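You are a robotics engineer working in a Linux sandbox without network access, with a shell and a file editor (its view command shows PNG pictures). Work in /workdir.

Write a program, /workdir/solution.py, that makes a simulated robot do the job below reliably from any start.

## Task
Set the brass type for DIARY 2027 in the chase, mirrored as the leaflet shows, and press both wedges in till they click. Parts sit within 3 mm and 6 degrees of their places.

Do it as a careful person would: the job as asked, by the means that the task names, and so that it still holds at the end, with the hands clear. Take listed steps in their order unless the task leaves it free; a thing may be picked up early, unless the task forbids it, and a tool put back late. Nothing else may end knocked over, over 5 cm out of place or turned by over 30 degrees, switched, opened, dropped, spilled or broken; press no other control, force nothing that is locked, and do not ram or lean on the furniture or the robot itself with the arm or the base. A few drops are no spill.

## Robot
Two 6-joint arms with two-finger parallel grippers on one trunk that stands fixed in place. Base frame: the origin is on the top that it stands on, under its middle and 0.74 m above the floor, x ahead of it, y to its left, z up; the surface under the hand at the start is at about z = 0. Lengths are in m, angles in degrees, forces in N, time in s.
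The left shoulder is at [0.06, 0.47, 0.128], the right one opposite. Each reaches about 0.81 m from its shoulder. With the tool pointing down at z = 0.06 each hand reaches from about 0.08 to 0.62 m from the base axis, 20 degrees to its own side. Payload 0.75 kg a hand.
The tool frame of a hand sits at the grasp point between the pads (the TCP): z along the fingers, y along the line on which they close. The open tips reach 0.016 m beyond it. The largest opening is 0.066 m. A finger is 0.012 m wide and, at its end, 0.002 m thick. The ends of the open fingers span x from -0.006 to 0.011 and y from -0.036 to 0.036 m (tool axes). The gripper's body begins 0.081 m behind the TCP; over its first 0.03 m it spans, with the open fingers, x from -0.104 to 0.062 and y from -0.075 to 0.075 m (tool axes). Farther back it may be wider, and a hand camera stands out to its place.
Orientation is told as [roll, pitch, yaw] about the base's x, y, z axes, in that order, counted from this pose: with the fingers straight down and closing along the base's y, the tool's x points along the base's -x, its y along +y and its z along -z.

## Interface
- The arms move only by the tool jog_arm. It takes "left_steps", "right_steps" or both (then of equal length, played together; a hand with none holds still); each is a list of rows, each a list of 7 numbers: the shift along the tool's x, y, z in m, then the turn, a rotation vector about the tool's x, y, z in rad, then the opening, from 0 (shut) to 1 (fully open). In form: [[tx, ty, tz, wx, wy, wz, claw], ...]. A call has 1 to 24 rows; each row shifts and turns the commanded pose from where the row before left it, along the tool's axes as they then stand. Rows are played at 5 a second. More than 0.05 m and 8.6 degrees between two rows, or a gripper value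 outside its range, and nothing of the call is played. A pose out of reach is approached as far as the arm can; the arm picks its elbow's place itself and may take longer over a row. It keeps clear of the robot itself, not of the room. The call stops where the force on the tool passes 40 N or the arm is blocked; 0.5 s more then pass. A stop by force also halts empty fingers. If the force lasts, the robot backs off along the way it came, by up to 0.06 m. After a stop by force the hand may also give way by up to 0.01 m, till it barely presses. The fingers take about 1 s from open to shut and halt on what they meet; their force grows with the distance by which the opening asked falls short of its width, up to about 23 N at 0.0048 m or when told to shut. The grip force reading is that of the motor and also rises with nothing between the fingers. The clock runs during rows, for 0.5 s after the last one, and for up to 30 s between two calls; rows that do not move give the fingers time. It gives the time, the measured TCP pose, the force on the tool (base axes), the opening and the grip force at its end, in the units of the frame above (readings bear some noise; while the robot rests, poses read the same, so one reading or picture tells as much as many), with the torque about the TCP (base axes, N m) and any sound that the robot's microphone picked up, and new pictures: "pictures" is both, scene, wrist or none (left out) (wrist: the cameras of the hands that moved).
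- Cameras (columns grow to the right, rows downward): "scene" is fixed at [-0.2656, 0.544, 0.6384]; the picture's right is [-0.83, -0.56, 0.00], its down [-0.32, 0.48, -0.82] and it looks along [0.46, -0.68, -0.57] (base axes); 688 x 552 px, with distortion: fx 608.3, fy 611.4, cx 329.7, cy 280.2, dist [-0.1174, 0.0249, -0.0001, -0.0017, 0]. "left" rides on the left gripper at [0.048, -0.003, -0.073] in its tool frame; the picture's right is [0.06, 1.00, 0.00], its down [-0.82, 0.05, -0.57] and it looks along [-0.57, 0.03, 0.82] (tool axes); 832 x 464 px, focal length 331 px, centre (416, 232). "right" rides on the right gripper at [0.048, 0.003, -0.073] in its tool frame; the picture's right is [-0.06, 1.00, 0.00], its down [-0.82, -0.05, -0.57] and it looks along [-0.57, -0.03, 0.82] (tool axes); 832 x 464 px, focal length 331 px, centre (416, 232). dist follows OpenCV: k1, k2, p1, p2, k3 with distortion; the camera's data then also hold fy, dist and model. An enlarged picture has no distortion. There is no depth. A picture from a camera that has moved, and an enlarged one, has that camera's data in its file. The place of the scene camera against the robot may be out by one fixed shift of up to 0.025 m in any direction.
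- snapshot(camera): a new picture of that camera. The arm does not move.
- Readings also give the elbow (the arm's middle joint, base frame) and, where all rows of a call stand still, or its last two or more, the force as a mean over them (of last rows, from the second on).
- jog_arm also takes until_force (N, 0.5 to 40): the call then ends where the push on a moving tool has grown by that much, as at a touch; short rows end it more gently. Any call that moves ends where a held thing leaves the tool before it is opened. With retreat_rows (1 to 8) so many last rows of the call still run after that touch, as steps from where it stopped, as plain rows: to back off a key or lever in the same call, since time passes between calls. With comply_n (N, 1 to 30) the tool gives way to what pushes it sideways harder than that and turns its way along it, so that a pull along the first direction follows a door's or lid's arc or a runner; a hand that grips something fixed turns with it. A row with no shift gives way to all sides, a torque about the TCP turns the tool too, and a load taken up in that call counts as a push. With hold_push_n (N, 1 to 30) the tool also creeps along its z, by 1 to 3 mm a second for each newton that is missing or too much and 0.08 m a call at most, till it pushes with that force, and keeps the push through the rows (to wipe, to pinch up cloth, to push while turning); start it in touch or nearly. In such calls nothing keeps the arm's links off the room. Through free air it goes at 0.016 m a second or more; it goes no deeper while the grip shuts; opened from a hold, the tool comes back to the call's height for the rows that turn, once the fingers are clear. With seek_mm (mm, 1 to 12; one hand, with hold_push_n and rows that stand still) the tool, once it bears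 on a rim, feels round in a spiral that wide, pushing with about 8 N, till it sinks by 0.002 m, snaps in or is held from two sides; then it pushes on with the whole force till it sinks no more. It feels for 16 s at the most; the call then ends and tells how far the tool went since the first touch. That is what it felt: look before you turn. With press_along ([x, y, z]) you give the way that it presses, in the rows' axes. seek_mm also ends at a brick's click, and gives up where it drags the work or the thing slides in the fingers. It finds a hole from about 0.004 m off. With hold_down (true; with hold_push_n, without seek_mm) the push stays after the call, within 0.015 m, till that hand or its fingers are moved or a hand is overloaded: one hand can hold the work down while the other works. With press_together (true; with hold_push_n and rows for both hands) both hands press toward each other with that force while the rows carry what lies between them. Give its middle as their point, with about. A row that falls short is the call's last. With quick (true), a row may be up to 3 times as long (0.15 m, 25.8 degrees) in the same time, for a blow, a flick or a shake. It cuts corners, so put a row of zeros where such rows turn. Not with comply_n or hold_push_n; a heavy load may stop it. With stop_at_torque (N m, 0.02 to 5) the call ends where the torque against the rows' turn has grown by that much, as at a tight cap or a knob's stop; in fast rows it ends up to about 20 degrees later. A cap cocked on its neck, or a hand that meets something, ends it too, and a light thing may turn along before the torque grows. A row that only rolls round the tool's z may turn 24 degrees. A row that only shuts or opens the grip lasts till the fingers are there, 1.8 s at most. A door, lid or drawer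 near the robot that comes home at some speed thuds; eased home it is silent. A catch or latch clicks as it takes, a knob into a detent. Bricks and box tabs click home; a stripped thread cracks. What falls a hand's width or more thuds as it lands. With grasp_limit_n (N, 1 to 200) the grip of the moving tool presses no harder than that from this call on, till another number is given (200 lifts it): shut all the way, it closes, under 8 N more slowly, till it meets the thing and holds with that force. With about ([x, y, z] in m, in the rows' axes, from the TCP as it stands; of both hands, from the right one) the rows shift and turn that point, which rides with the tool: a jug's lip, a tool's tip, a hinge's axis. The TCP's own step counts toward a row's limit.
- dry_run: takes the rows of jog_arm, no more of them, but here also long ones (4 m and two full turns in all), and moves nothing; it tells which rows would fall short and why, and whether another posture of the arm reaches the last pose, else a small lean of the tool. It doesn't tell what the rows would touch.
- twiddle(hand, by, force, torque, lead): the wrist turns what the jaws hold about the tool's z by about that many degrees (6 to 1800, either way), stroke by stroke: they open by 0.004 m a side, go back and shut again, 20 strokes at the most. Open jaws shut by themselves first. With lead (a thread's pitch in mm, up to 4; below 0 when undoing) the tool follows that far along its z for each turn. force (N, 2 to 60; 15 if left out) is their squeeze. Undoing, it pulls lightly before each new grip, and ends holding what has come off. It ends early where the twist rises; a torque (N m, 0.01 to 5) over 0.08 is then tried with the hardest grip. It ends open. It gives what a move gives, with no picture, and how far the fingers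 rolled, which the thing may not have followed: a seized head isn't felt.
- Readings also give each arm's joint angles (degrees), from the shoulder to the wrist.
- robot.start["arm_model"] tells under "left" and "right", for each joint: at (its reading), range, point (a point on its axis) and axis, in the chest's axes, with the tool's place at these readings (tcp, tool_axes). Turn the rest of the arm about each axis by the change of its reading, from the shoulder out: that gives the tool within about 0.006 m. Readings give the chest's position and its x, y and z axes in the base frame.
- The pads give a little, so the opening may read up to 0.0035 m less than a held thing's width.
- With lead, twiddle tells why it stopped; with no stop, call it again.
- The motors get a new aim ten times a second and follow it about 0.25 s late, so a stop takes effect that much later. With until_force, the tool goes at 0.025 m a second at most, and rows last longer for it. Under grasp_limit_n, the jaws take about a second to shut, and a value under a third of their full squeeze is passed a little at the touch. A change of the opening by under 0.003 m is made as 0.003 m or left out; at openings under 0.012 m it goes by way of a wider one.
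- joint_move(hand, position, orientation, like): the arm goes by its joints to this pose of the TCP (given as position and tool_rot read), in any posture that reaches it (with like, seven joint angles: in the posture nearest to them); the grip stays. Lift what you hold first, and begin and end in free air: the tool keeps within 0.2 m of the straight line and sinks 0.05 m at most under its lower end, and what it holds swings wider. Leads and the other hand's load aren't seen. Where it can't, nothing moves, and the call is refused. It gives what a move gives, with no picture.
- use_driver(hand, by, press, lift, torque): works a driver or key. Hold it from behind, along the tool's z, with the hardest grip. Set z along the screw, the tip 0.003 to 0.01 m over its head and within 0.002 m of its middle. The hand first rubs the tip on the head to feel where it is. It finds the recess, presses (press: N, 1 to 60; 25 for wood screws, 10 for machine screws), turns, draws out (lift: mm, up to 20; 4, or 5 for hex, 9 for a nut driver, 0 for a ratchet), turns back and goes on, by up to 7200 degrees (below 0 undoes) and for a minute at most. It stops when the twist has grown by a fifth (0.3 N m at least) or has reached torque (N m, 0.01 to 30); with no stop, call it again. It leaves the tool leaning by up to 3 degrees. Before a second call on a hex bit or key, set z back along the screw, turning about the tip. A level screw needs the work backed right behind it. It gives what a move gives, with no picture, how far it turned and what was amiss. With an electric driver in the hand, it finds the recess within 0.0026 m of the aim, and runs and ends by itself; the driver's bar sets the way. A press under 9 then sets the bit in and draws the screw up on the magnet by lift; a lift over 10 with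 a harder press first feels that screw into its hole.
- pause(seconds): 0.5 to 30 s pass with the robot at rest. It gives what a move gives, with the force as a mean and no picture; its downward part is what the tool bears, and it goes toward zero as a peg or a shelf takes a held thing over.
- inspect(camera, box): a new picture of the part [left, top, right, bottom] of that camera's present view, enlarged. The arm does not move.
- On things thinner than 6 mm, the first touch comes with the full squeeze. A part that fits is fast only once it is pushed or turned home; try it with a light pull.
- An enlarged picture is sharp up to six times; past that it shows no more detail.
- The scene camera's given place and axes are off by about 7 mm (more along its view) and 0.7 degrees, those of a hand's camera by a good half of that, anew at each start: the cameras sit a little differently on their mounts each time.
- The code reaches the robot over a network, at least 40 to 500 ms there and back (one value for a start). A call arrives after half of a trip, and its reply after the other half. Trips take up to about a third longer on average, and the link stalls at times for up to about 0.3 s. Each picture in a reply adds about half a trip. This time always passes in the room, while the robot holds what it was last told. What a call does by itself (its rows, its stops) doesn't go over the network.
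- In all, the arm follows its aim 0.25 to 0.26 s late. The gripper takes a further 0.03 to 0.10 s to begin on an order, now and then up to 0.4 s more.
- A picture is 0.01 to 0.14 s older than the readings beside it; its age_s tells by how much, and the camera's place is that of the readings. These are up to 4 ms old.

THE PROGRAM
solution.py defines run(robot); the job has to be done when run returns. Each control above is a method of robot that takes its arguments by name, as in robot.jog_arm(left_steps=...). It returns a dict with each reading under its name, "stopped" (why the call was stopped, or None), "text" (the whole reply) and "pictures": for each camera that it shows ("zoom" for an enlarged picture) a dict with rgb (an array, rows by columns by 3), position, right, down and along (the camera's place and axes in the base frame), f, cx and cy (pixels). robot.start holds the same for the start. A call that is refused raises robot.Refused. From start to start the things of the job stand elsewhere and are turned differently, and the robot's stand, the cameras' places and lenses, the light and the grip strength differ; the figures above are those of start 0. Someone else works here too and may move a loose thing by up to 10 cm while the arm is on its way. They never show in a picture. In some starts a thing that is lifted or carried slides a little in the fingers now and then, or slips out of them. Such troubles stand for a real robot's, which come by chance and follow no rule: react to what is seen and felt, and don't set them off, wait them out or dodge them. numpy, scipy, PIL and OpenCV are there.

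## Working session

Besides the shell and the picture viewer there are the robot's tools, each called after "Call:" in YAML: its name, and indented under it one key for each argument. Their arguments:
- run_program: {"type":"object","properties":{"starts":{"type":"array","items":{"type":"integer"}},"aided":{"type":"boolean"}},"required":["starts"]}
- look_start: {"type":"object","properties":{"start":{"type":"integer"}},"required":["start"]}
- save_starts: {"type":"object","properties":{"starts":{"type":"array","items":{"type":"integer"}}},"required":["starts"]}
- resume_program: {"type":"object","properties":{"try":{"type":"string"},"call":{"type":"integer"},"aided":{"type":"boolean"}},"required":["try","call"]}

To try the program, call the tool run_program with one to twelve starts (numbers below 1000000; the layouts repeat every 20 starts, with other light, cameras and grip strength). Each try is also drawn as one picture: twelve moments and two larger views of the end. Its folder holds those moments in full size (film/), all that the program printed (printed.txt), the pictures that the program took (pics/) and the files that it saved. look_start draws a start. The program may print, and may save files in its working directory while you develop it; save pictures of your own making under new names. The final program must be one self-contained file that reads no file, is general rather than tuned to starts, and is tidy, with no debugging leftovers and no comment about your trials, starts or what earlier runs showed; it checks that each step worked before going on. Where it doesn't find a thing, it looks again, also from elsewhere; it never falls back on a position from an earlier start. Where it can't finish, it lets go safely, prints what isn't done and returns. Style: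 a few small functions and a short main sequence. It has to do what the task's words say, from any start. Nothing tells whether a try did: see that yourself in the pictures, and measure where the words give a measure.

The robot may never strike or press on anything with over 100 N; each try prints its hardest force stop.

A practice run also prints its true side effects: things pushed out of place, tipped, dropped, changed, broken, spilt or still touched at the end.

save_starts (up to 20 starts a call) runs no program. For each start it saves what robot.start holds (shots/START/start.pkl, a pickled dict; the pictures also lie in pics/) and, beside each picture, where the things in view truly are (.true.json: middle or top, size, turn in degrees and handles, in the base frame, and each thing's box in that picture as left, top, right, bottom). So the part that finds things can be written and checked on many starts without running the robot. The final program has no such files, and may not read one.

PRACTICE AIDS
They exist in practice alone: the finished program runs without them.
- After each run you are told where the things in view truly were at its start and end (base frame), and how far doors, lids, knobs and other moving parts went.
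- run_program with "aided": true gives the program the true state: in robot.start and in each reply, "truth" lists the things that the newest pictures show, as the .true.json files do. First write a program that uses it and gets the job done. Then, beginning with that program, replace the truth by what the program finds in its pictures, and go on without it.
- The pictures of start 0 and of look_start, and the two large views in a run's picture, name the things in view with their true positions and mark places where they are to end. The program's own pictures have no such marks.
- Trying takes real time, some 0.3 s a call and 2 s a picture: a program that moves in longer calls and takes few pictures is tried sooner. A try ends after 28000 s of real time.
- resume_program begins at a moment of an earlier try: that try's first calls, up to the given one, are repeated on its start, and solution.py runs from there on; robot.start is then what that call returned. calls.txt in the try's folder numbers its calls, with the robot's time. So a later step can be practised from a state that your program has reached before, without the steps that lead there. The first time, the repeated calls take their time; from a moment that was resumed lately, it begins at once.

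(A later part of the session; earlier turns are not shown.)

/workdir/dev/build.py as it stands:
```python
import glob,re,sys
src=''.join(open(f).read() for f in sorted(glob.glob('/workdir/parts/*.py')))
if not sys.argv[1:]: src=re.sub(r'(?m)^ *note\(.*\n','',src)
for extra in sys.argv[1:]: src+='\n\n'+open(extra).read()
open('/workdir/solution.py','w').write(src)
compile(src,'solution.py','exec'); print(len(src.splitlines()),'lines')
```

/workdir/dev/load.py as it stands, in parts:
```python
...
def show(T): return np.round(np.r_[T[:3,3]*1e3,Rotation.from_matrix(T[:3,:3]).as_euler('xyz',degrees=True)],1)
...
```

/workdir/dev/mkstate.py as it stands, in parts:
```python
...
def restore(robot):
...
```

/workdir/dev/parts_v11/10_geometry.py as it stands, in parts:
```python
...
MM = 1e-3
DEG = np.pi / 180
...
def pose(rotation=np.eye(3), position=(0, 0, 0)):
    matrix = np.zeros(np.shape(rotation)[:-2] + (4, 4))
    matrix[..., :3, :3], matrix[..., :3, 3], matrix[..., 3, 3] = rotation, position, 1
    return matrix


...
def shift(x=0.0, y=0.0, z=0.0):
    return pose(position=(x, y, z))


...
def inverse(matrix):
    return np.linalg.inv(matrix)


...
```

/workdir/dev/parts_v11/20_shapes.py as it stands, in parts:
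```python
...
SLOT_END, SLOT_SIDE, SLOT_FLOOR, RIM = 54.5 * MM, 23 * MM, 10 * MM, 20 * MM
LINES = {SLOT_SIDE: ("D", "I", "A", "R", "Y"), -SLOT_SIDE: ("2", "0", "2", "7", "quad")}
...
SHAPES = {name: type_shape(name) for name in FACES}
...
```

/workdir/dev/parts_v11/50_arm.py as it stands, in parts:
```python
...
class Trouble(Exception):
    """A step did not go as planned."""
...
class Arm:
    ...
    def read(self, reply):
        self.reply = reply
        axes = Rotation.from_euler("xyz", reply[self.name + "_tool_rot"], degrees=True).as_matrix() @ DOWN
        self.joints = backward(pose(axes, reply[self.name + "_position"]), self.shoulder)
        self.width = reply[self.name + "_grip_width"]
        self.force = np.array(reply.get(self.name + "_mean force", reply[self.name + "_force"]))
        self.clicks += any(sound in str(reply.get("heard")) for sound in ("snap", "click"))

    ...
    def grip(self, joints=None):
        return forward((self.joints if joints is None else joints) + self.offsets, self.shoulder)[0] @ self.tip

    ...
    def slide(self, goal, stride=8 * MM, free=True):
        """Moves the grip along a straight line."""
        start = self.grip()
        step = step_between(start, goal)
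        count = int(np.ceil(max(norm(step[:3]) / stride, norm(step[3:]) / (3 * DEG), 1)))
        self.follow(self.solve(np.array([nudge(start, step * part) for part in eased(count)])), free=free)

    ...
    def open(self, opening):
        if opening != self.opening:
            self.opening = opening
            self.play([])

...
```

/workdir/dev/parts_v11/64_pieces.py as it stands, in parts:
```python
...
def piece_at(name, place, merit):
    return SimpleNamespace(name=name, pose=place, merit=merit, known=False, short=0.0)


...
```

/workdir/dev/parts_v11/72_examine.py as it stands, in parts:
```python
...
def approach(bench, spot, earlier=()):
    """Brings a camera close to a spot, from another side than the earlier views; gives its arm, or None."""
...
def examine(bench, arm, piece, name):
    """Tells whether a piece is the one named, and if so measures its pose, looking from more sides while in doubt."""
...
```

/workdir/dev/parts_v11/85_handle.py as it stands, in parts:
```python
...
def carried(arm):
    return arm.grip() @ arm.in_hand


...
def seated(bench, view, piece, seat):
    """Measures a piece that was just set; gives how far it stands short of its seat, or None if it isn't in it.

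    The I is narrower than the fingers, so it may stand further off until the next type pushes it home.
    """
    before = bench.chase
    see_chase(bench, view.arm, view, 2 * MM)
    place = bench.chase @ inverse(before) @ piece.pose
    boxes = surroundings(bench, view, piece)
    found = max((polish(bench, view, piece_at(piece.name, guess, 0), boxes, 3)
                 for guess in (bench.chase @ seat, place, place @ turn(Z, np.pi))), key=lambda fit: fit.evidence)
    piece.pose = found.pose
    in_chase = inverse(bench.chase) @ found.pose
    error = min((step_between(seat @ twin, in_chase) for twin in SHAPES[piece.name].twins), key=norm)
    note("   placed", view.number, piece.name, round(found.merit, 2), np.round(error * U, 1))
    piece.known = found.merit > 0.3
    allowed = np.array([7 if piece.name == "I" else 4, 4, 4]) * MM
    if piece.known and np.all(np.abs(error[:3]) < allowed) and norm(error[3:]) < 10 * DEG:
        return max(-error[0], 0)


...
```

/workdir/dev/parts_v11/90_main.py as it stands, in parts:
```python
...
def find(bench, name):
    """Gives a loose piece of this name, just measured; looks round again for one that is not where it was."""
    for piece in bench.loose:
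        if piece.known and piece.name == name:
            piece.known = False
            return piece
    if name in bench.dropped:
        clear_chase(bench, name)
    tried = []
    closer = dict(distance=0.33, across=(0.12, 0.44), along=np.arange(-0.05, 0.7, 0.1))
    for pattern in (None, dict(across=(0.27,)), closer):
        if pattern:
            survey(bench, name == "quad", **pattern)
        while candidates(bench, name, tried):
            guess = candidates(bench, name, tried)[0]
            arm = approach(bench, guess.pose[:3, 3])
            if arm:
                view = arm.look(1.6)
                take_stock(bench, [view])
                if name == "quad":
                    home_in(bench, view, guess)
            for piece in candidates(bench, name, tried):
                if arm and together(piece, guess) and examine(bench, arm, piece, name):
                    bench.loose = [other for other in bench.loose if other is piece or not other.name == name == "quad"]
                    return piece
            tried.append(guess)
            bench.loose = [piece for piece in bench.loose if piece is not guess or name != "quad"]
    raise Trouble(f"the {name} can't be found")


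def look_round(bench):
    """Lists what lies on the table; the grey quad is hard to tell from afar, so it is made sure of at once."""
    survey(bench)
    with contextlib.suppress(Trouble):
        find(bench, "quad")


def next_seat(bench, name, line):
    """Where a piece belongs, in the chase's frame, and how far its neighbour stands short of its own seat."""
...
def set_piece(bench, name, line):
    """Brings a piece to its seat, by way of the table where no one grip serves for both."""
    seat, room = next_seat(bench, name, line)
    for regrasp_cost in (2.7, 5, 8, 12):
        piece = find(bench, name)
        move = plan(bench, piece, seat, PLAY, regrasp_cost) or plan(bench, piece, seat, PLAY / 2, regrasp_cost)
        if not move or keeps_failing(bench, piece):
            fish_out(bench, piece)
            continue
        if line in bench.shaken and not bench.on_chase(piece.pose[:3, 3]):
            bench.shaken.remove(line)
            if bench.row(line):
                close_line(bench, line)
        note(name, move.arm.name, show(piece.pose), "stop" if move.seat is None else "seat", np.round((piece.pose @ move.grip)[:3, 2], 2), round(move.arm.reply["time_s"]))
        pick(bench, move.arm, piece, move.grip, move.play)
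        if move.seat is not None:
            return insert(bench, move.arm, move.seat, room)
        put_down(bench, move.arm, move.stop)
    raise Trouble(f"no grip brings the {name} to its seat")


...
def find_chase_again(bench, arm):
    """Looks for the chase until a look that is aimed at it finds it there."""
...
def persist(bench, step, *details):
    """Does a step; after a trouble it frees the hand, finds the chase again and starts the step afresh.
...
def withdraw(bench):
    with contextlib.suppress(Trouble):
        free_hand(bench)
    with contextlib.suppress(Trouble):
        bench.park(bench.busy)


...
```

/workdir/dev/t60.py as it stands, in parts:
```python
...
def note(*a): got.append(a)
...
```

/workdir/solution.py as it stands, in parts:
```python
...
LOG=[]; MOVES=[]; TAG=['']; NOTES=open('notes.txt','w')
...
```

```bash
cd /workdir && grep -n -A5 "def step_between" parts/10_geometry.py && python - <<'E'
def sub(f,a,b):
    s=open(f).read(); assert s.count(a)==1,(f,a); open(f,'w').write(s.replace(a,b))
f='parts/85_handle.py'
sub(f,'''    """Measures a piece that was just set; gives how far it stands short of its seat, or None if it isn't in it.

    The I is narrower than the fingers, so it may stand further off until the next type pushes it home.
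    """''','''    """Measures a piece that was just set; gives how far its top is short of its seat, or None if it isn't in it.

    The I is narrower than the fingers, so it may stand further off until the next type pushes it home,
    and its narrow top tells little about its lean along the line.
    """''')
sub(f,'''    note("   placed", view.number''','''    error[:3] += np.cross(error[3:], Z * SHAPES[piece.name].half[2])
    note("   placed", view.number''')
sub(f,'''    allowed = np.array([7 if piece.name == "I" else 4, 4, 4]) * MM
    if piece.known and np.all(np.abs(error[:3]) < allowed) and norm(error[3:]) < 10 * DEG:
''','''    along, lean = (7 * MM, 20 * DEG) if piece.name == "I" else (4 * MM, 10 * DEG)
    if piece.known and np.all(np.abs(error) < [along, 4 * MM, 4 * MM, 10 * DEG, lean, 10 * DEG]):
''')
f='parts/90_main.py'
sub(f,'''    """Gives a loose piece of this name, just measured; looks round again for one that is not where it was."""''',
'''    """Gives a loose piece of this name, just measured, or None; looks round again for one that has moved."""''')
sub(f,'''or name != "quad"]
    raise Trouble(f"the {name} can't be found")
''','''or name != "quad"]


def find_at_seat(bench, name, seat):
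    """Looks for a lost piece at its own seat, where wide pictures do not tell it from its neighbour."""
    piece = piece_at("brass", bench.chase @ seat, 0)
    arm = approach(bench, piece.pose[:3, 3])
    if not (arm and examine(bench, arm, piece, name)):
        raise Trouble(f"the {name} can't be found")
    bench.loose.append(piece)
    return piece
''')
sub(f,'''        piece = find(bench, name)
        move''','''        piece = find(bench, name) or find_at_seat(bench, name, seat)
        move''')
E
python - <<'E'
import pickle
L=pickle.load(open('/workdir/runs/035_start143/log.pkl','rb'))
print([i for i,l in enumerate(L) if l.get('held')=='I'])
E
python dev/mkstate.py 035_start143 42; cat dev/p_back.py | head -40; grep -n -B1 -A14 "def sync" parts/50_arm.py; sed -n 1,32p parts/50_arm.py
```

```text
45:def step_between(a, b):
46-    return np.r_[b[:3, 3] - a[:3, 3], vector_of(b @ inverse(a))]
47-
48-
49-def gap_between(a, b):
50-    step = step_between(a, b)
[41, 42, 43, 44, 45]
['sight', 'line_up', 'insert', 'set_piece', 'persist'] 347.8 [['133', '347.8', 's', 'jog_arm'], ['134', '347.9', 's', 'inspect']]
import pickle
def run(robot):
    LOG=[]
    arms=[Arm(robot,n) for n in ('left','right')]
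    def rec(tag,v): LOG.append(dict(tag=tag,h=v.arm.name,pic=dict(rgb=cv2.imencode('.png',v.rgb)[1],f=v.f,cx=v.centre[0]+.5,cy=v.centre[1]+.5),joints=v.joints,width=v.width,mount=v.arm.mount,cmd=v.arm.command,lag=v.arm.lag.copy(),r={k:x for k,x in v.arm.reply.items() if k not in('pictures','truth')})); return v
    blocks=fixtures()+[block(shift(0,0,0),[1,1,.035]),block(shift(.44,0,0)@turn(Y,27*DEG)@shift(.05,0,.15),[.05,.45,.15])]
    def go(a,q):
        for w in route(a,q,blocks): a.sweep(w,1.4)
    def park(a): go(a,a.solve(pose(DOWN,[.3,.52*a.side,.25])))
    for a in arms: a.sync()
    for a in arms: a.sweep(a.solve(pose(DOWN,a.grip()[:3,3]*[1,1,0]+[0,0,.27]))); park(a)
    t=[t for t in robot.start['truth'] if t['name']=='type chase'][0]
    C=shift(*t['centre'][:2])@turn(Z,t['yaw']*DEG); P=apply(C,[0,.015,.02])
    rng=np.random.default_rng(1)
    for a in arms:
        S=[];V=[]
        def pick(d0,d1):
            while True:
                R=rotation_of(Z*rng.uniform(-np.pi,np.pi))@rotation_of(X*rng.uniform(-25,25)*DEG)@rotation_of(Y*rng.uniform(-15,35)*DEG)@DOWN
                q=a.solve(a.aimed(P,rng.uniform(d0,d1),R))
                if leeway(q)>6*DEG and clearance(a,q[None],blocks)[0]>.02: return q
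        for i in range(20):
            go(a,pick(.3,.33) if len(S)<2 else pick(.17,.26)); v=rec('calib',a.look(1.6)); V.append(v)
            if i in(0,2): locate_fingers(a,V); [a.orient(x) for x in V]
            f=spot_chase(v)
            if f: S.append((v,f))
            if f and len(S)<8: solve_offsets([a],S,C)
        q=pick(.17,.19); go(a,q)
        for j in range(6):
            for s in (1,-1):
                a.sweep(q+np.eye(6)[j]*s*3*DEG); a.sweep(q,.3); rec(f'back{j}',a.look(1.6))
        print(a.name,len(S),np.round(a.offsets/DEG,1))
        park(a)
    pickle.dump(LOG,open('log.pkl','wb'))
89-
90:    def sync(self):
91-        """Makes the commanded pose known again by a joint move to a pose just above the present one."""
92-        joints = np.clip(self.joints - [0, 2 * DEG, 0, 0, 0, 0], JOINT_LOW, JOINT_HIGH)
93-        tool = forward(joints, self.shoulder)[0]
94-        like = np.insert(np.degrees(joints) * [-self.side, 1, 1, -self.side, 1, -self.side], 2, 0)
95-        angles = Rotation.from_matrix(tool[:3, :3] @ DOWN).as_euler("xyz", degrees=True)
96-        with contextlib.suppress(self.robot.Refused):
97-            self.read(self.robot.joint_move(hand=self.name, position=tool[:3, 3].tolist(), orientation=angles.tolist(),
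98-                                            like=like.tolist()))
99-            self.command, self.synced = joints, not self.reply["stopped"]
100-
101-    def play(self, commands):
102-        """Sends commanded joint angles as rows of tool steps."""
103-        rows = []
104-        for aim in commands:


# ---------------------------------------------------------------- the arms

class Trouble(Exception):
    """A step did not go as planned."""


def tool_steps(joints, shoulder):
    """The shifts and turns, in the tool's axes, that lead through a list of joint angles."""
    tools = forward(joints, shoulder)[0]
    return np.array([np.r_[step[:3, 3], vector_of(step)] for step in inverse(tools[:-1]) @ tools[1:]])


def lag_causes(joints, sense):
    """For each joint: a constant, the torque of the arm's weight, the sense of its last move, and their product."""
    tools, elbows = forward(joints + 1e-4 * np.eye(7, 6), 0)
    moment = elbows[:, 2] + tools[:, 2] @ [-0.018, 0, -0.228, 1.5]
    torque = 9.8 * (moment[:6] - moment[6]) / 1e-4
    return np.c_[np.ones(6), torque, sense, sense * np.abs(torque)]


class Lag:
    """Learns, with a Kalman filter, how far weight and friction leave each joint off its command."""

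    def __init__(self):
        self.terms = np.radians([[0, 0, -0.12, 0], [0.1, -0.15, -0.5, -0.07], [0, -0.12, -0.25, -0.05],
                                 [0, -0.4, -0.1, -0.05], [0, -0.3, -0.2, 0], [0, 0, -0.1, 0]])
        self.doubt = np.tile(np.diag(np.radians([0.3, 0.03, 0.15, 0.02]) ** 2), (6, 1, 1))
        self.joints, self.sense, self.leftover = np.zeros((3, 6))

    def expected(self, joints, sense):
```

```bash
cd /workdir && cat > dev/p_seat.py <<'E'
def run(robot):
    bench=restore(robot)
    for a in bench.arms: a.held=None; a.synced=False; a.opening=a.width
    bench.dropped={'I'}; bench.shaken=set(LINES); bench.squeezes=[1.0*MM]
    try:
        find_chase_again(bench,bench.busy)
        for name in 'IAR': persist(bench,set_piece,name,SLOT_SIDE)
    except Trouble as t: print('FAILED',t)
    withdraw(bench)
E
python dev/build.py dev/state.inc dev/p_seat.py dev/logging.inc
```

```text
2127 lines
```

Call:
resume_program:
  try: "034_start143"
  call: 165

```text
start 143: the program ran to its end; ended at 849 s after 241 calls; force stops 0; side effects: none; picture: runs/036_start143/film.png
truly, at the start (base frame, m): type chase middle [0.236, 0.064, 0.01], turned -75.0 degrees; type letter d middle [0.409, 0.027, 0.012], turned 176.0 degrees; type letter i middle [0.097, 0.08, 0.012], turned -121.0 degrees; type letter a middle [0.297, 0.226, 0.02], turned -172.0 degrees; type letter r middle [0.073, 0.346, 0.012], turned -179.0 degrees; type letter y middle [0.371, 0.238, 0.02], turned -2.0 degrees; type figure two middle [0.449, -0.051, 0.012], turned 98.0 degrees; type figure nought middle [0.192, -0.073, 0.012], turned 58.0 degrees; type figure two middle [0.348, -0.361, 0.012], turned -32.0 degrees; type figure seven middle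 [0.332, -0.282, 0.02], turned -104.0 degrees; blank quad middle [0.446, -0.137, 0.01], turned -84.0 degrees; locking wedge middle [0.452, 0.302, 0.007], turned 10.0 degrees; locking wedge middle [0.367, 0.119, 0.007], turned -57.0 degrees; type figure six middle [0.287, -0.116, 0.02], turned -90.0 degrees; type letter e middle [0.35, 0.274, 0.02], turned -90.0 degrees; figure galley middle [0.325, -0.18, 0.007], turned -90.0 degrees
truly, at the end (base frame, m): type chase middle [0.236, 0.063, 0.01], turned -75.0 degrees; type letter d middle [0.27, 0.026, 0.022], turned -75.0 degrees; type letter i middle [0.266, 0.042, 0.022], turned 105.0 degrees; type letter a middle [0.261, 0.057, 0.022], turned -75.0 degrees; type letter r middle [0.256, 0.078, 0.022], turned -75.0 degrees; type letter y middle [0.371, 0.238, 0.02], turned -2.0 degrees; type figure two middle [0.449, -0.051, 0.012], turned 98.0 degrees; type figure nought middle [0.192, -0.073, 0.012], turned 58.0 degrees; type figure two middle [0.348, -0.361, 0.012], turned -32.0 degrees; type figure seven middle [0.332, -0.282, 0.02], turned -104.0 degrees; blank quad middle [0.446, -0.137, 0.01], turned -84.0 degrees; locking wedge middle [0.452, 0.302, 0.007], turned 10.0 degrees; locking wedge middle [0.367, 0.119, 0.007], turned -57.0 degrees; type letter p middle [0.287, 0.384, 0.02], turned -89.0 degrees; letter galley middle [0.323, 0.302, 0.007], turned -91.0 degrees; type letter e middle [0.35, 0.274, 0.02], turned -90.0 degrees
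placed 4 clicks [0, 0]
```

```bash
cd /workdir && grep -v -E "^\s+(chase|stayed|error|lower|home)" runs/036_start143/notes.txt | cut -c1-170 | head -50; python - <<'E'
import pickle,itertools
L=pickle.load(open('/workdir/runs/036_start143/log.pkl','rb'))
print([(k,len(list(g))) for k,g in itertools.groupby('/'.join(c for c in l['chain'] if c in('find','find_at_seat','clear_chase','survey','pick','insert','close_line','fish_out')) for l in L[:-1])])
E
```

```text
   odd 1 0.24
   odd 2 0.25
   examine I 49 [27.8 14.1 13.4 11.5 10. ] [0.58 0.19 0.34 0.2  0.16] [268.7  41.4  29.7  11.8  -6.6 104.8]
I left [268.7  41.4  29.7  11.8  -6.6 104.8] seat [-0.2  -0.03 -0.98] 609
   hover 50 0.49 [ 0.7  0.4 -1.6  0.4 -5.6  0.6]
   gripped 0.0242 [ 0.7  0.   0.5 -0.  -0.   0. ]
   held 51 0.12 0.46 37 [ 1.3 -0.   1.7 -0.   0.9  0.4] 0.0242
   held 52 0.48 0.49 37 [-0.1 -0.   0.1  0.1 -0.   0.2] 0.0242
   held 53 0.47 0.47 37 [-0.  -0.   0.   0.2  0.   0.1] 0.0242
   held 54 0.48 0.48 37 [-0.   0.   0.   0.1 -0.   0.1] 0.0242
   held 55 0.43 0.44 37 [-0.   0.   0.  -0.2  0.1 -0.1] 0.0242
   placed 56 I 0.44 [-1.6  0.2  0.7 -0.2 -0.1 -0.4]
   examine A 58 [30.6] [0.44] [ 301.1  224.3   20.3    0.2   -0.  -172.2]
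   closed 0.023 81 [ 0.1  0.  -0.1 -0.   0.1 -0.2] [-2.4   5.01  0.71]
A left [ 301.1  224.3   20.3    0.2   -0.  -172.2] seat [-0. -0. -1.] 717
   hover 61 0.48 [-0.   0.8  0.1  0.2  0.  -0.1]
   gripped 0.0247 [-0.3  0.   0.   0.   0.   0. ]
   held 62 0.47 0.53 55 [ 0.2 -0.1 -0.4  0.3 -0.  -0.2] 0.0247
   held 63 0.49 0.53 55 [ 0.3  0.  -0.4 -0.1  0.3 -0. ] 0.0247
   held 64 0.49 0.5 55 [ 0.2  0.  -0.2 -0.1  0.4  0. ] 0.0247
   held 65 0.48 0.48 55 [ 0.1  0.  -0.1 -0.1  0.2 -0. ] 0.0247
   held 66 0.48 0.48 55 [ 0.   0.1  0.  -0.3  0.1 -0.1] 0.0247
   placed 67 A 0.48 [-0.1  0.2  0.6 -0.1  0.   0. ]
   examine R 69 [34.7] [0.51] [  78.2  346.    11.3    0.1    0.  -179.6]
R left [  78.2  346.    11.3    0.1    0.  -179.6] stop [-0.    0.26 -0.97] 768
   hover 70 0.57 [ 0.  -0.1  0.4  0.  -0.  -0.2]
   gripped 0.0203 [-0.6  0.   0.2 -0.   0.  -0. ]
   held 71 0.52 0.53 59 [ 0.2 -0.1 -0.3 -0.1  0.5 -0.3] 0.0203
   held 72 0.51 0.51 59 [ 0.1  0.  -0.1 -0.1  0.1 -0. ] 0.0203
   examine R 74 [35.] [0.51] [150.1  40.4  11.4   0.1  -0.  -60.1]
R left [150.1  40.4  11.4   0.1  -0.  -60.1] seat [ 0.  0. -1.] 800
   hover 75 0.51 [-0.5  0.2  0.2  0.1  0.1 -0. ]
   gripped 0.0247 [ 0.1  0.  -0.2  0.   0.   0. ]
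   held 76 0.5 0.51 60 [ 0.1 -0.  -0.1 -0.1  0.5  0. ] 0.0247
   held 77 0.53 0.53 60 [-0.   0.1  0.1 -0.2  0.2  0. ] 0.0247
   held 78 0.51 0.51 60 [ 0.   0.  -0.  -0.1  0.1 -0.1] 0.0247
   held 79 0.48 0.48 60 [ 0.   0.  -0.  -0.1  0.1 -0. ] 0.0247
   held 80 0.46 0.46 60 [ 0. -0. -0.  0. -0. -0.] 0.0247
   placed 81 R 0.53 [-0.1 -0.1  0.6  0.   0.  -0.2]
[('', 1), ('clear_chase/find', 2), ('survey/find', 44), ('find', 2), ('find_at_seat', 1), ('pick', 2), ('insert', 5), ('find', 2), ('close_line', 2), ('pick', 2), ('insert', 5), ('find', 2), ('pick', 2), ('', 1), ('find', 2), ('pick', 2), ('insert', 5)]
```

```bash
cd /workdir && cp -r parts dev/parts_v12 && cat > dev/p_drop2.py <<'E'
_line_up=line_up; DROPPED=[]
def line_up(bench,arm,place):
    _line_up(bench,arm,place)
    k=len(bench.placed)
    rng=np.random.default_rng(int(abs(bench.robot.start['left_position'][0])*1e4)+k)
    if k not in DROPPED and (rng.random()<0.3 or k in (1,9,10)):
        DROPPED.append(k)
        off=np.array([rng.uniform(-3,7),rng.uniform(-5,5),rng.uniform(0,10)])*MM
        arm.slide(shift(*bench.chase[:3,:3]@off)@arm.grip(),free=False)
        note('DROP',arm.held.name,show(inverse(bench.chase)@carried(arm)),len(LOG))
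        arm.open(arm.width+8*MM); arm.slide(arm.grip()@shift(z=-30*MM),free=False); arm.open(0)
        raise Trouble('drop '+arm.held.name)
E
python dev/build.py dev/p_drop2.py dev/logging.inc; cat dev/measure.py
```

```text
2112 lines
import sys,numpy as np
W=dict(D=20.5,I=11,A=21,R=21,Y=19.5)
exec(open('/workdir/solution.py').read())
seats=[]
for line,names in LINES.items():
    end=SLOT_END
    for n in names: h=SHAPES[n].half[0]; seats.append((n,(end-h)*1e3,line*1e3)); end-=2*h
seats+=[('wedge',-47.2,23),('wedge',-47.2,-23)]
for row in open(sys.argv[1]):
    k,*items=row.strip().split(';'); A=np.array([i.split() for i in items],float); c,P=A[0],A[1:]
    a=np.radians(c[2]); xy=(P[:,:2]-c[:2])@np.array([[np.cos(a),-np.sin(a)],[np.sin(a),np.cos(a)]])
    order='D I A R Y 2 0 2 7 quad wedge wedge'.split(); d=[];t=[];used=set()
    for n,p,q in zip(order,xy,P):
        e,j=min((np.hypot(p[0]-s[1],p[1]-s[2]),j) for j,s in enumerate(seats) if s[0]==n); used.add(j); d.append(e)
        per=180 if n in('I','0','quad','wedge') else 360; t.append(abs((q[2]-c[2]+per/2)%per-per/2))
    print(k,'seats filled',len(used),'worst mm',round(max(d),1),'worst deg',max(t))
```

Call:
run_program:
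  starts: [161,164,165,169]

```text
start 161: the program ran to its end; ended at 2422 s after 1107 calls; force stops 0; side effects: none; picture: runs/037_start161/film.png
truly, at the start (base frame, m): type chase middle [0.219, -0.014, 0.01], turned -85.0 degrees; type letter d middle [0.109, 0.178, 0.012], turned -61.0 degrees; type letter i middle [0.156, 0.106, 0.012], turned -54.0 degrees; type letter a middle [0.175, 0.156, 0.012], turned 79.0 degrees; type letter r middle [0.321, 0.003, 0.012], turned 32.0 degrees; type letter y middle [0.318, 0.167, 0.02], turned -74.0 degrees; type figure two middle [0.166, -0.269, 0.012], turned -62.0 degrees; type figure nought middle [0.313, -0.13, 0.02], turned -72.0 degrees; type figure two middle [0.173, -0.394, 0.012], turned 120.0 degrees; type figure seven middle [0.345, -0.057, 0.012], turned 159.0 degrees; blank quad middle [0.34, -0.421, 0.01], turned -105.0 degrees; locking wedge middle [0.223, 0.165, 0.007], turned -19.0 degrees; locking wedge middle [0.367, 0.028, 0.007], turned -83.0 degrees; figure galley middle [0.304, -0.235, 0.007], turned -88.0 degrees; type figure six middle [0.264, -0.172, 0.02], turned -88.0 degrees; type letter e middle [0.386, 0.194, 0.02], turned -98.0 degrees
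truly, at the end (base frame, m): type chase middle [0.22, -0.014, 0.01], turned -85.0 degrees; type letter d middle [0.247, -0.056, 0.022], turned -85.0 degrees; type letter i middle [0.245, -0.04, 0.022], turned -85.0 degrees; type letter a middle [0.244, -0.024, 0.022], turned -85.0 degrees; type letter r middle [0.242, -0.003, 0.022], turned -85.0 degrees; type letter y middle [0.24, 0.017, 0.022], turned -85.0 degrees; type figure two middle [0.197, -0.027, 0.022], turned -85.0 degrees; type figure nought middle [0.199, -0.045, 0.022], turned -85.0 degrees; type figure two middle [0.201, -0.062, 0.022], turned -85.0 degrees; type figure seven middle [0.196, -0.01, 0.022], turned -85.0 degrees; blank quad middle [0.194, 0.011, 0.02], turned -85.0 degrees; locking wedge middle [0.238, 0.035, 0.023], turned 95.0 degrees; locking wedge middle [0.192, 0.031, 0.023], turned -85.0 degrees; type letter p middle [0.339, 0.311, 0.02], turned -97.0 degrees; figure galley middle [0.304, -0.235, 0.007], turned -88.0 degrees; letter galley middle [0.363, 0.225, 0.007], turned -100.0 degrees
Trouble: drop I
Trouble: drop 2
Trouble: drop 2
Trouble: drop quad
Trouble: drop wedge
placed 12 clicks [1, 1]

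start 164: the program ran to its end; ended at 3194 s after 1291 calls; force stops 0; side effects: none; picture: runs/037_start164/film.png
truly, at the start (base frame, m): type chase middle [0.158, 0.027, 0.01], turned 164.0 degrees; type letter d middle [0.224, 0.138, 0.012], turned 85.0 degrees; type letter i middle [0.185, 0.172, 0.012], turned 160.0 degrees; type letter a middle [0.139, 0.231, 0.012], turned -120.0 degrees; type letter r middle [0.24, 0.245, 0.02], turned 153.0 degrees; type letter y middle [0.284, 0.145, 0.012], turned -84.0 degrees; type figure two middle [0.137, -0.111, 0.012], turned 161.0 degrees; type figure nought middle [0.291, -0.155, 0.02], turned 113.0 degrees; type figure two middle [0.35, 0.144, 0.012], turned -84.0 degrees; type figure seven middle [0.289, -0.001, 0.012], turned -173.0 degrees; blank quad middle [0.387, 0.029, 0.01], turned 72.0 degrees; locking wedge middle [0.286, 0.071, 0.007], turned -107.0 degrees; locking wedge middle [0.402, -0.137, 0.007], turned 71.0 degrees; type figure six middle [0.237, -0.116, 0.02], turned -90.0 degrees; figure galley middle [0.275, -0.18, 0.007], turned -90.0 degrees; type letter e middle [0.326, 0.322, 0.02], turned -76.0 degrees
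truly, at the end (base frame, m): type chase middle [0.158, 0.027, 0.01], turned 164.0 degrees; type letter d middle [0.109, 0.017, 0.022], turned 164.0 degrees; type letter i middle [0.124, 0.013, 0.022], turned 164.0 degrees; type letter a middle [0.14, 0.008, 0.022], turned 164.0 degrees; type letter r middle [0.16, 0.002, 0.022], turned 164.0 degrees; type letter y middle [0.179, -0.004, 0.022], turned 164.0 degrees; type figure two middle [0.12, 0.062, 0.022], turned 164.0 degrees; type figure nought middle [0.137, 0.057, 0.022], turned 164.0 degrees; type figure two middle [0.154, 0.052, 0.022], turned 164.0 degrees; type figure seven middle [0.171, 0.047, 0.022], turned 164.0 degrees; blank quad middle [0.191, 0.041, 0.02], turned -17.0 degrees; locking wedge middle [0.197, -0.009, 0.023], turned -16.0 degrees; locking wedge middle [0.21, 0.036, 0.023], turned -17.0 degrees; type letter p middle [0.237, 0.412, 0.02], turned -74.0 degrees; letter galley middle [0.293, 0.342, 0.007], turned -77.0 degrees; type letter e middle [0.326, 0.322, 0.02], turned -76.0 degrees
Trouble: drop I
Trouble: drop 2
Trouble: the right arm did not get there: stopped in row 14 (right hand): the held thing left the tool; the commanded pose is now the measured one
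Trouble: drop 0
Trouble: drop 7
Trouble: the left arm did not get there: stopped in row 4 (left hand): the held thing left the tool; the commanded pose is now the measured one
Trouble: drop quad
Trouble: the quad does not lie as it did
Trouble: the fingers did not close on the quad
Trouble: drop wedge
placed 12 clicks [0, 2]

start 165: the program ran to its end; ended at 2177 s after 1071 calls; force stops 0; side effects: none; picture: runs/037_start165/film.png
truly, at the start (base frame, m): type chase middle [0.31, 0.015, 0.01], turned -90.0 degrees; type letter d middle [0.18, 0.046, 0.012], turned 35.0 degrees; type letter i middle [0.328, 0.402, 0.02], turned 38.0 degrees; type letter a middle [0.383, 0.131, 0.012], turned 104.0 degrees; type letter r middle [0.488, -0.019, 0.012], turned 25.0 degrees; type letter y middle [0.406, 0.007, 0.012], turned 86.0 degrees; type figure two middle [0.16, -0.064, 0.012], turned -81.0 degrees; type figure nought middle [0.498, -0.264, 0.012], turned -25.0 degrees; type figure two middle [0.436, -0.055, 0.012], turned 15.0 degrees; type figure seven middle [0.169, -0.127, 0.012], turned 152.0 degrees; blank quad middle [0.416, -0.189, 0.018], turned -76.0 degrees; locking wedge middle [0.468, 0.05, 0.007], turned 45.0 degrees; locking wedge middle [0.49, -0.161, 0.007], turned -110.0 degrees; type figure six middle [0.337, -0.166, 0.02], turned -90.0 degrees; type letter e middle [0.342, 0.275, 0.02], turned -93.0 degrees; figure galley middle [0.375, -0.23, 0.007], turned -90.0 degrees
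truly, at the end (base frame, m): type chase middle [0.309, 0.015, 0.01], turned -90.0 degrees; type letter d middle [0.332, -0.029, 0.022], turned -90.0 degrees; type letter i middle [0.332, -0.013, 0.022], turned 90.0 degrees; type letter a middle [0.332, 0.003, 0.022], turned -90.0 degrees; type letter r middle [0.332, 0.024, 0.022], turned -90.0 degrees; type letter y middle [0.332, 0.045, 0.022], turned -90.0 degrees; type figure two middle [0.286, 0.004, 0.022], turned -90.0 degrees; type figure nought middle [0.286, -0.013, 0.022], turned -90.0 degrees; type figure two middle [0.286, -0.031, 0.022], turned -90.0 degrees; type figure seven middle [0.286, 0.022, 0.022], turned -90.0 degrees; blank quad middle [0.286, 0.043, 0.02], turned -90.0 degrees; locking wedge middle [0.286, 0.062, 0.023], turned 91.0 degrees; locking wedge middle [0.332, 0.063, 0.023], turned 91.0 degrees; type letter p middle [0.284, 0.388, 0.02], turned -92.0 degrees; letter galley middle [0.316, 0.304, 0.007], turned -95.0 degrees; type letter e middle [0.342, 0.275, 0.02], turned -93.0 degrees
Trouble: drop I
Trouble: drop R
Trouble: drop 2
Trouble: the right arm did not get there: stopped in row 9 (right hand): the held thing left the tool; the commanded pose is now the measured one
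Trouble: drop 0
Trouble: drop quad
Trouble: drop wedge
Trouble: the left arm did not get there: stopped in row 8 (left hand): the held thing left the tool; the commanded pose is now the measured one
placed 12 clicks [2, 0]

start 169: the program ran to its end; ended at 2597 s after 1264 calls; force stops 0; side effects: none; picture: runs/037_start169/film.png
truly, at the start (base frame, m): type chase middle [0.26, -0.035, 0.01], turned -90.0 degrees; type letter d middle [0.275, 0.13, 0.02], turned 93.0 degrees; type letter i middle [0.2, -0.14, 0.012], turned 62.0 degrees; type letter a middle [0.207, 0.263, 0.012], turned -179.0 degrees; type letter r middle [0.137, 0.01, 0.012], turned 164.0 degrees; type letter y middle [0.346, 0.239, 0.02], turned -50.0 degrees; type figure two middle [0.143, -0.346, 0.012], turned 63.0 degrees; type figure nought middle [0.384, -0.088, 0.012], turned -14.0 degrees; type figure two middle [0.436, -0.07, 0.012], turned 50.0 degrees; type figure seven middle [0.361, 0.002, 0.012], turned -40.0 degrees; locking wedge middle [0.439, 0.13, 0.007], turned 3.0 degrees; locking wedge middle [0.434, -0.199, 0.007], turned 155.0 degrees; type letter e middle [0.353, 0.183, 0.02], turned -89.0 degrees; type figure six middle [0.287, -0.216, 0.02], turned -90.0 degrees; figure galley middle [0.325, -0.28, 0.007], turned -90.0 degrees; letter galley middle [0.325, 0.21, 0.007], turned -90.0 degrees
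truly, at the end (base frame, m): type chase middle [0.262, -0.041, 0.01], turned -94.0 degrees; type letter d middle [0.282, -0.087, 0.022], turned -94.0 degrees; type letter i middle [0.283, -0.071, 0.022], turned 86.0 degrees; type letter a middle [0.284, -0.055, 0.022], turned -94.0 degrees; type letter r middle [0.286, -0.034, 0.022], turned -94.0 degrees; type letter y middle [0.287, -0.013, 0.022], turned -94.0 degrees; type figure two middle [0.239, -0.05, 0.022], turned -94.0 degrees; type figure nought middle [0.238, -0.068, 0.022], turned -94.0 degrees; type figure two middle [0.236, -0.085, 0.022], turned -94.0 degrees; type figure seven middle [0.24, -0.033, 0.022], turned -94.0 degrees; blank quad middle [0.241, -0.012, 0.02], turned -94.0 degrees; locking wedge middle [0.243, 0.008, 0.023], turned 87.0 degrees; locking wedge middle [0.289, 0.004, 0.023], turned -94.0 degrees; type letter p middle [0.287, 0.291, 0.02], turned -87.0 degrees; figure galley middle [0.325, -0.28, 0.007], turned -90.0 degrees; type figure six middle [0.287, -0.216, 0.02], turned -90.0 degrees
Trouble: drop I
Trouble: drop Y
Trouble: drop 2
Trouble: drop 0
Trouble: drop 2
Trouble: drop 7
Trouble: drop quad
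Trouble: the quad does not lie as it did
Trouble: drop wedge
Trouble: the line does not close up
placed 12 clicks [2, 0]
```

```bash
cd /workdir && python dev/build.py && python dev/lint.py && cp solution.py dev/final_v2.py && diff dev/final_v1.py solution.py; awk 'length>120' solution.py | wc -l; ls runs | sed 's/.*start//' | sort -n | uniq | tail -8 | tr '\n' ' '
```

```text
2038 lines
undefined []
[]
1680c1680
<     """Measures a piece that was just set; gives how far it stands short of its seat, or None if it isn't in it.
---
>     """Measures a piece that was just set; gives how far its top is short of its seat, or None if it isn't in it.
1682c1682,1683
<     The I is narrower than the fingers, so it may stand further off until the next type pushes it home.
---
>     The I is narrower than the fingers, so it may stand further off until the next type pushes it home,
>     and its narrow top tells little about its lean along the line.
1692a1694
>     error[:3] += np.cross(error[3:], Z * SHAPES[piece.name].half[2])
1694,1695c1696,1697
<     allowed = np.array([7 if piece.name == "I" else 4, 4, 4]) * MM
<     if piece.known and np.all(np.abs(error[:3]) < allowed) and norm(error[3:]) < 10 * DEG:
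---
>     along, lean = (7 * MM, 20 * DEG) if piece.name == "I" else (4 * MM, 10 * DEG)
>     if piece.known and np.all(np.abs(error) < [along, 4 * MM, 4 * MM, 10 * DEG, lean, 10 * DEG]):
1880c1882
<     """Gives a loose piece of this name, just measured; looks round again for one that is not where it was."""
---
>     """Gives a loose piece of this name, just measured, or None; looks round again for one that has moved."""
1906c1908,1917
<     raise Trouble(f"the {name} can't be found")
---
> 
> 
> def find_at_seat(bench, name, seat):
>     """Looks for a lost piece at its own seat, where wide pictures do not tell it from its neighbour."""
>     piece = piece_at("brass", bench.chase @ seat, 0)
>     arm = approach(bench, piece.pose[:3, 3])
>     if not (arm and examine(bench, arm, piece, name)):
>         raise Trouble(f"the {name} can't be found")
>     bench.loose.append(piece)
>     return piece
1935c1946
<         piece = find(bench, name)
---
>         piece = find(bench, name) or find_at_seat(bench, name, seat)
0
156 157 158 159 161 164 165 169 
```

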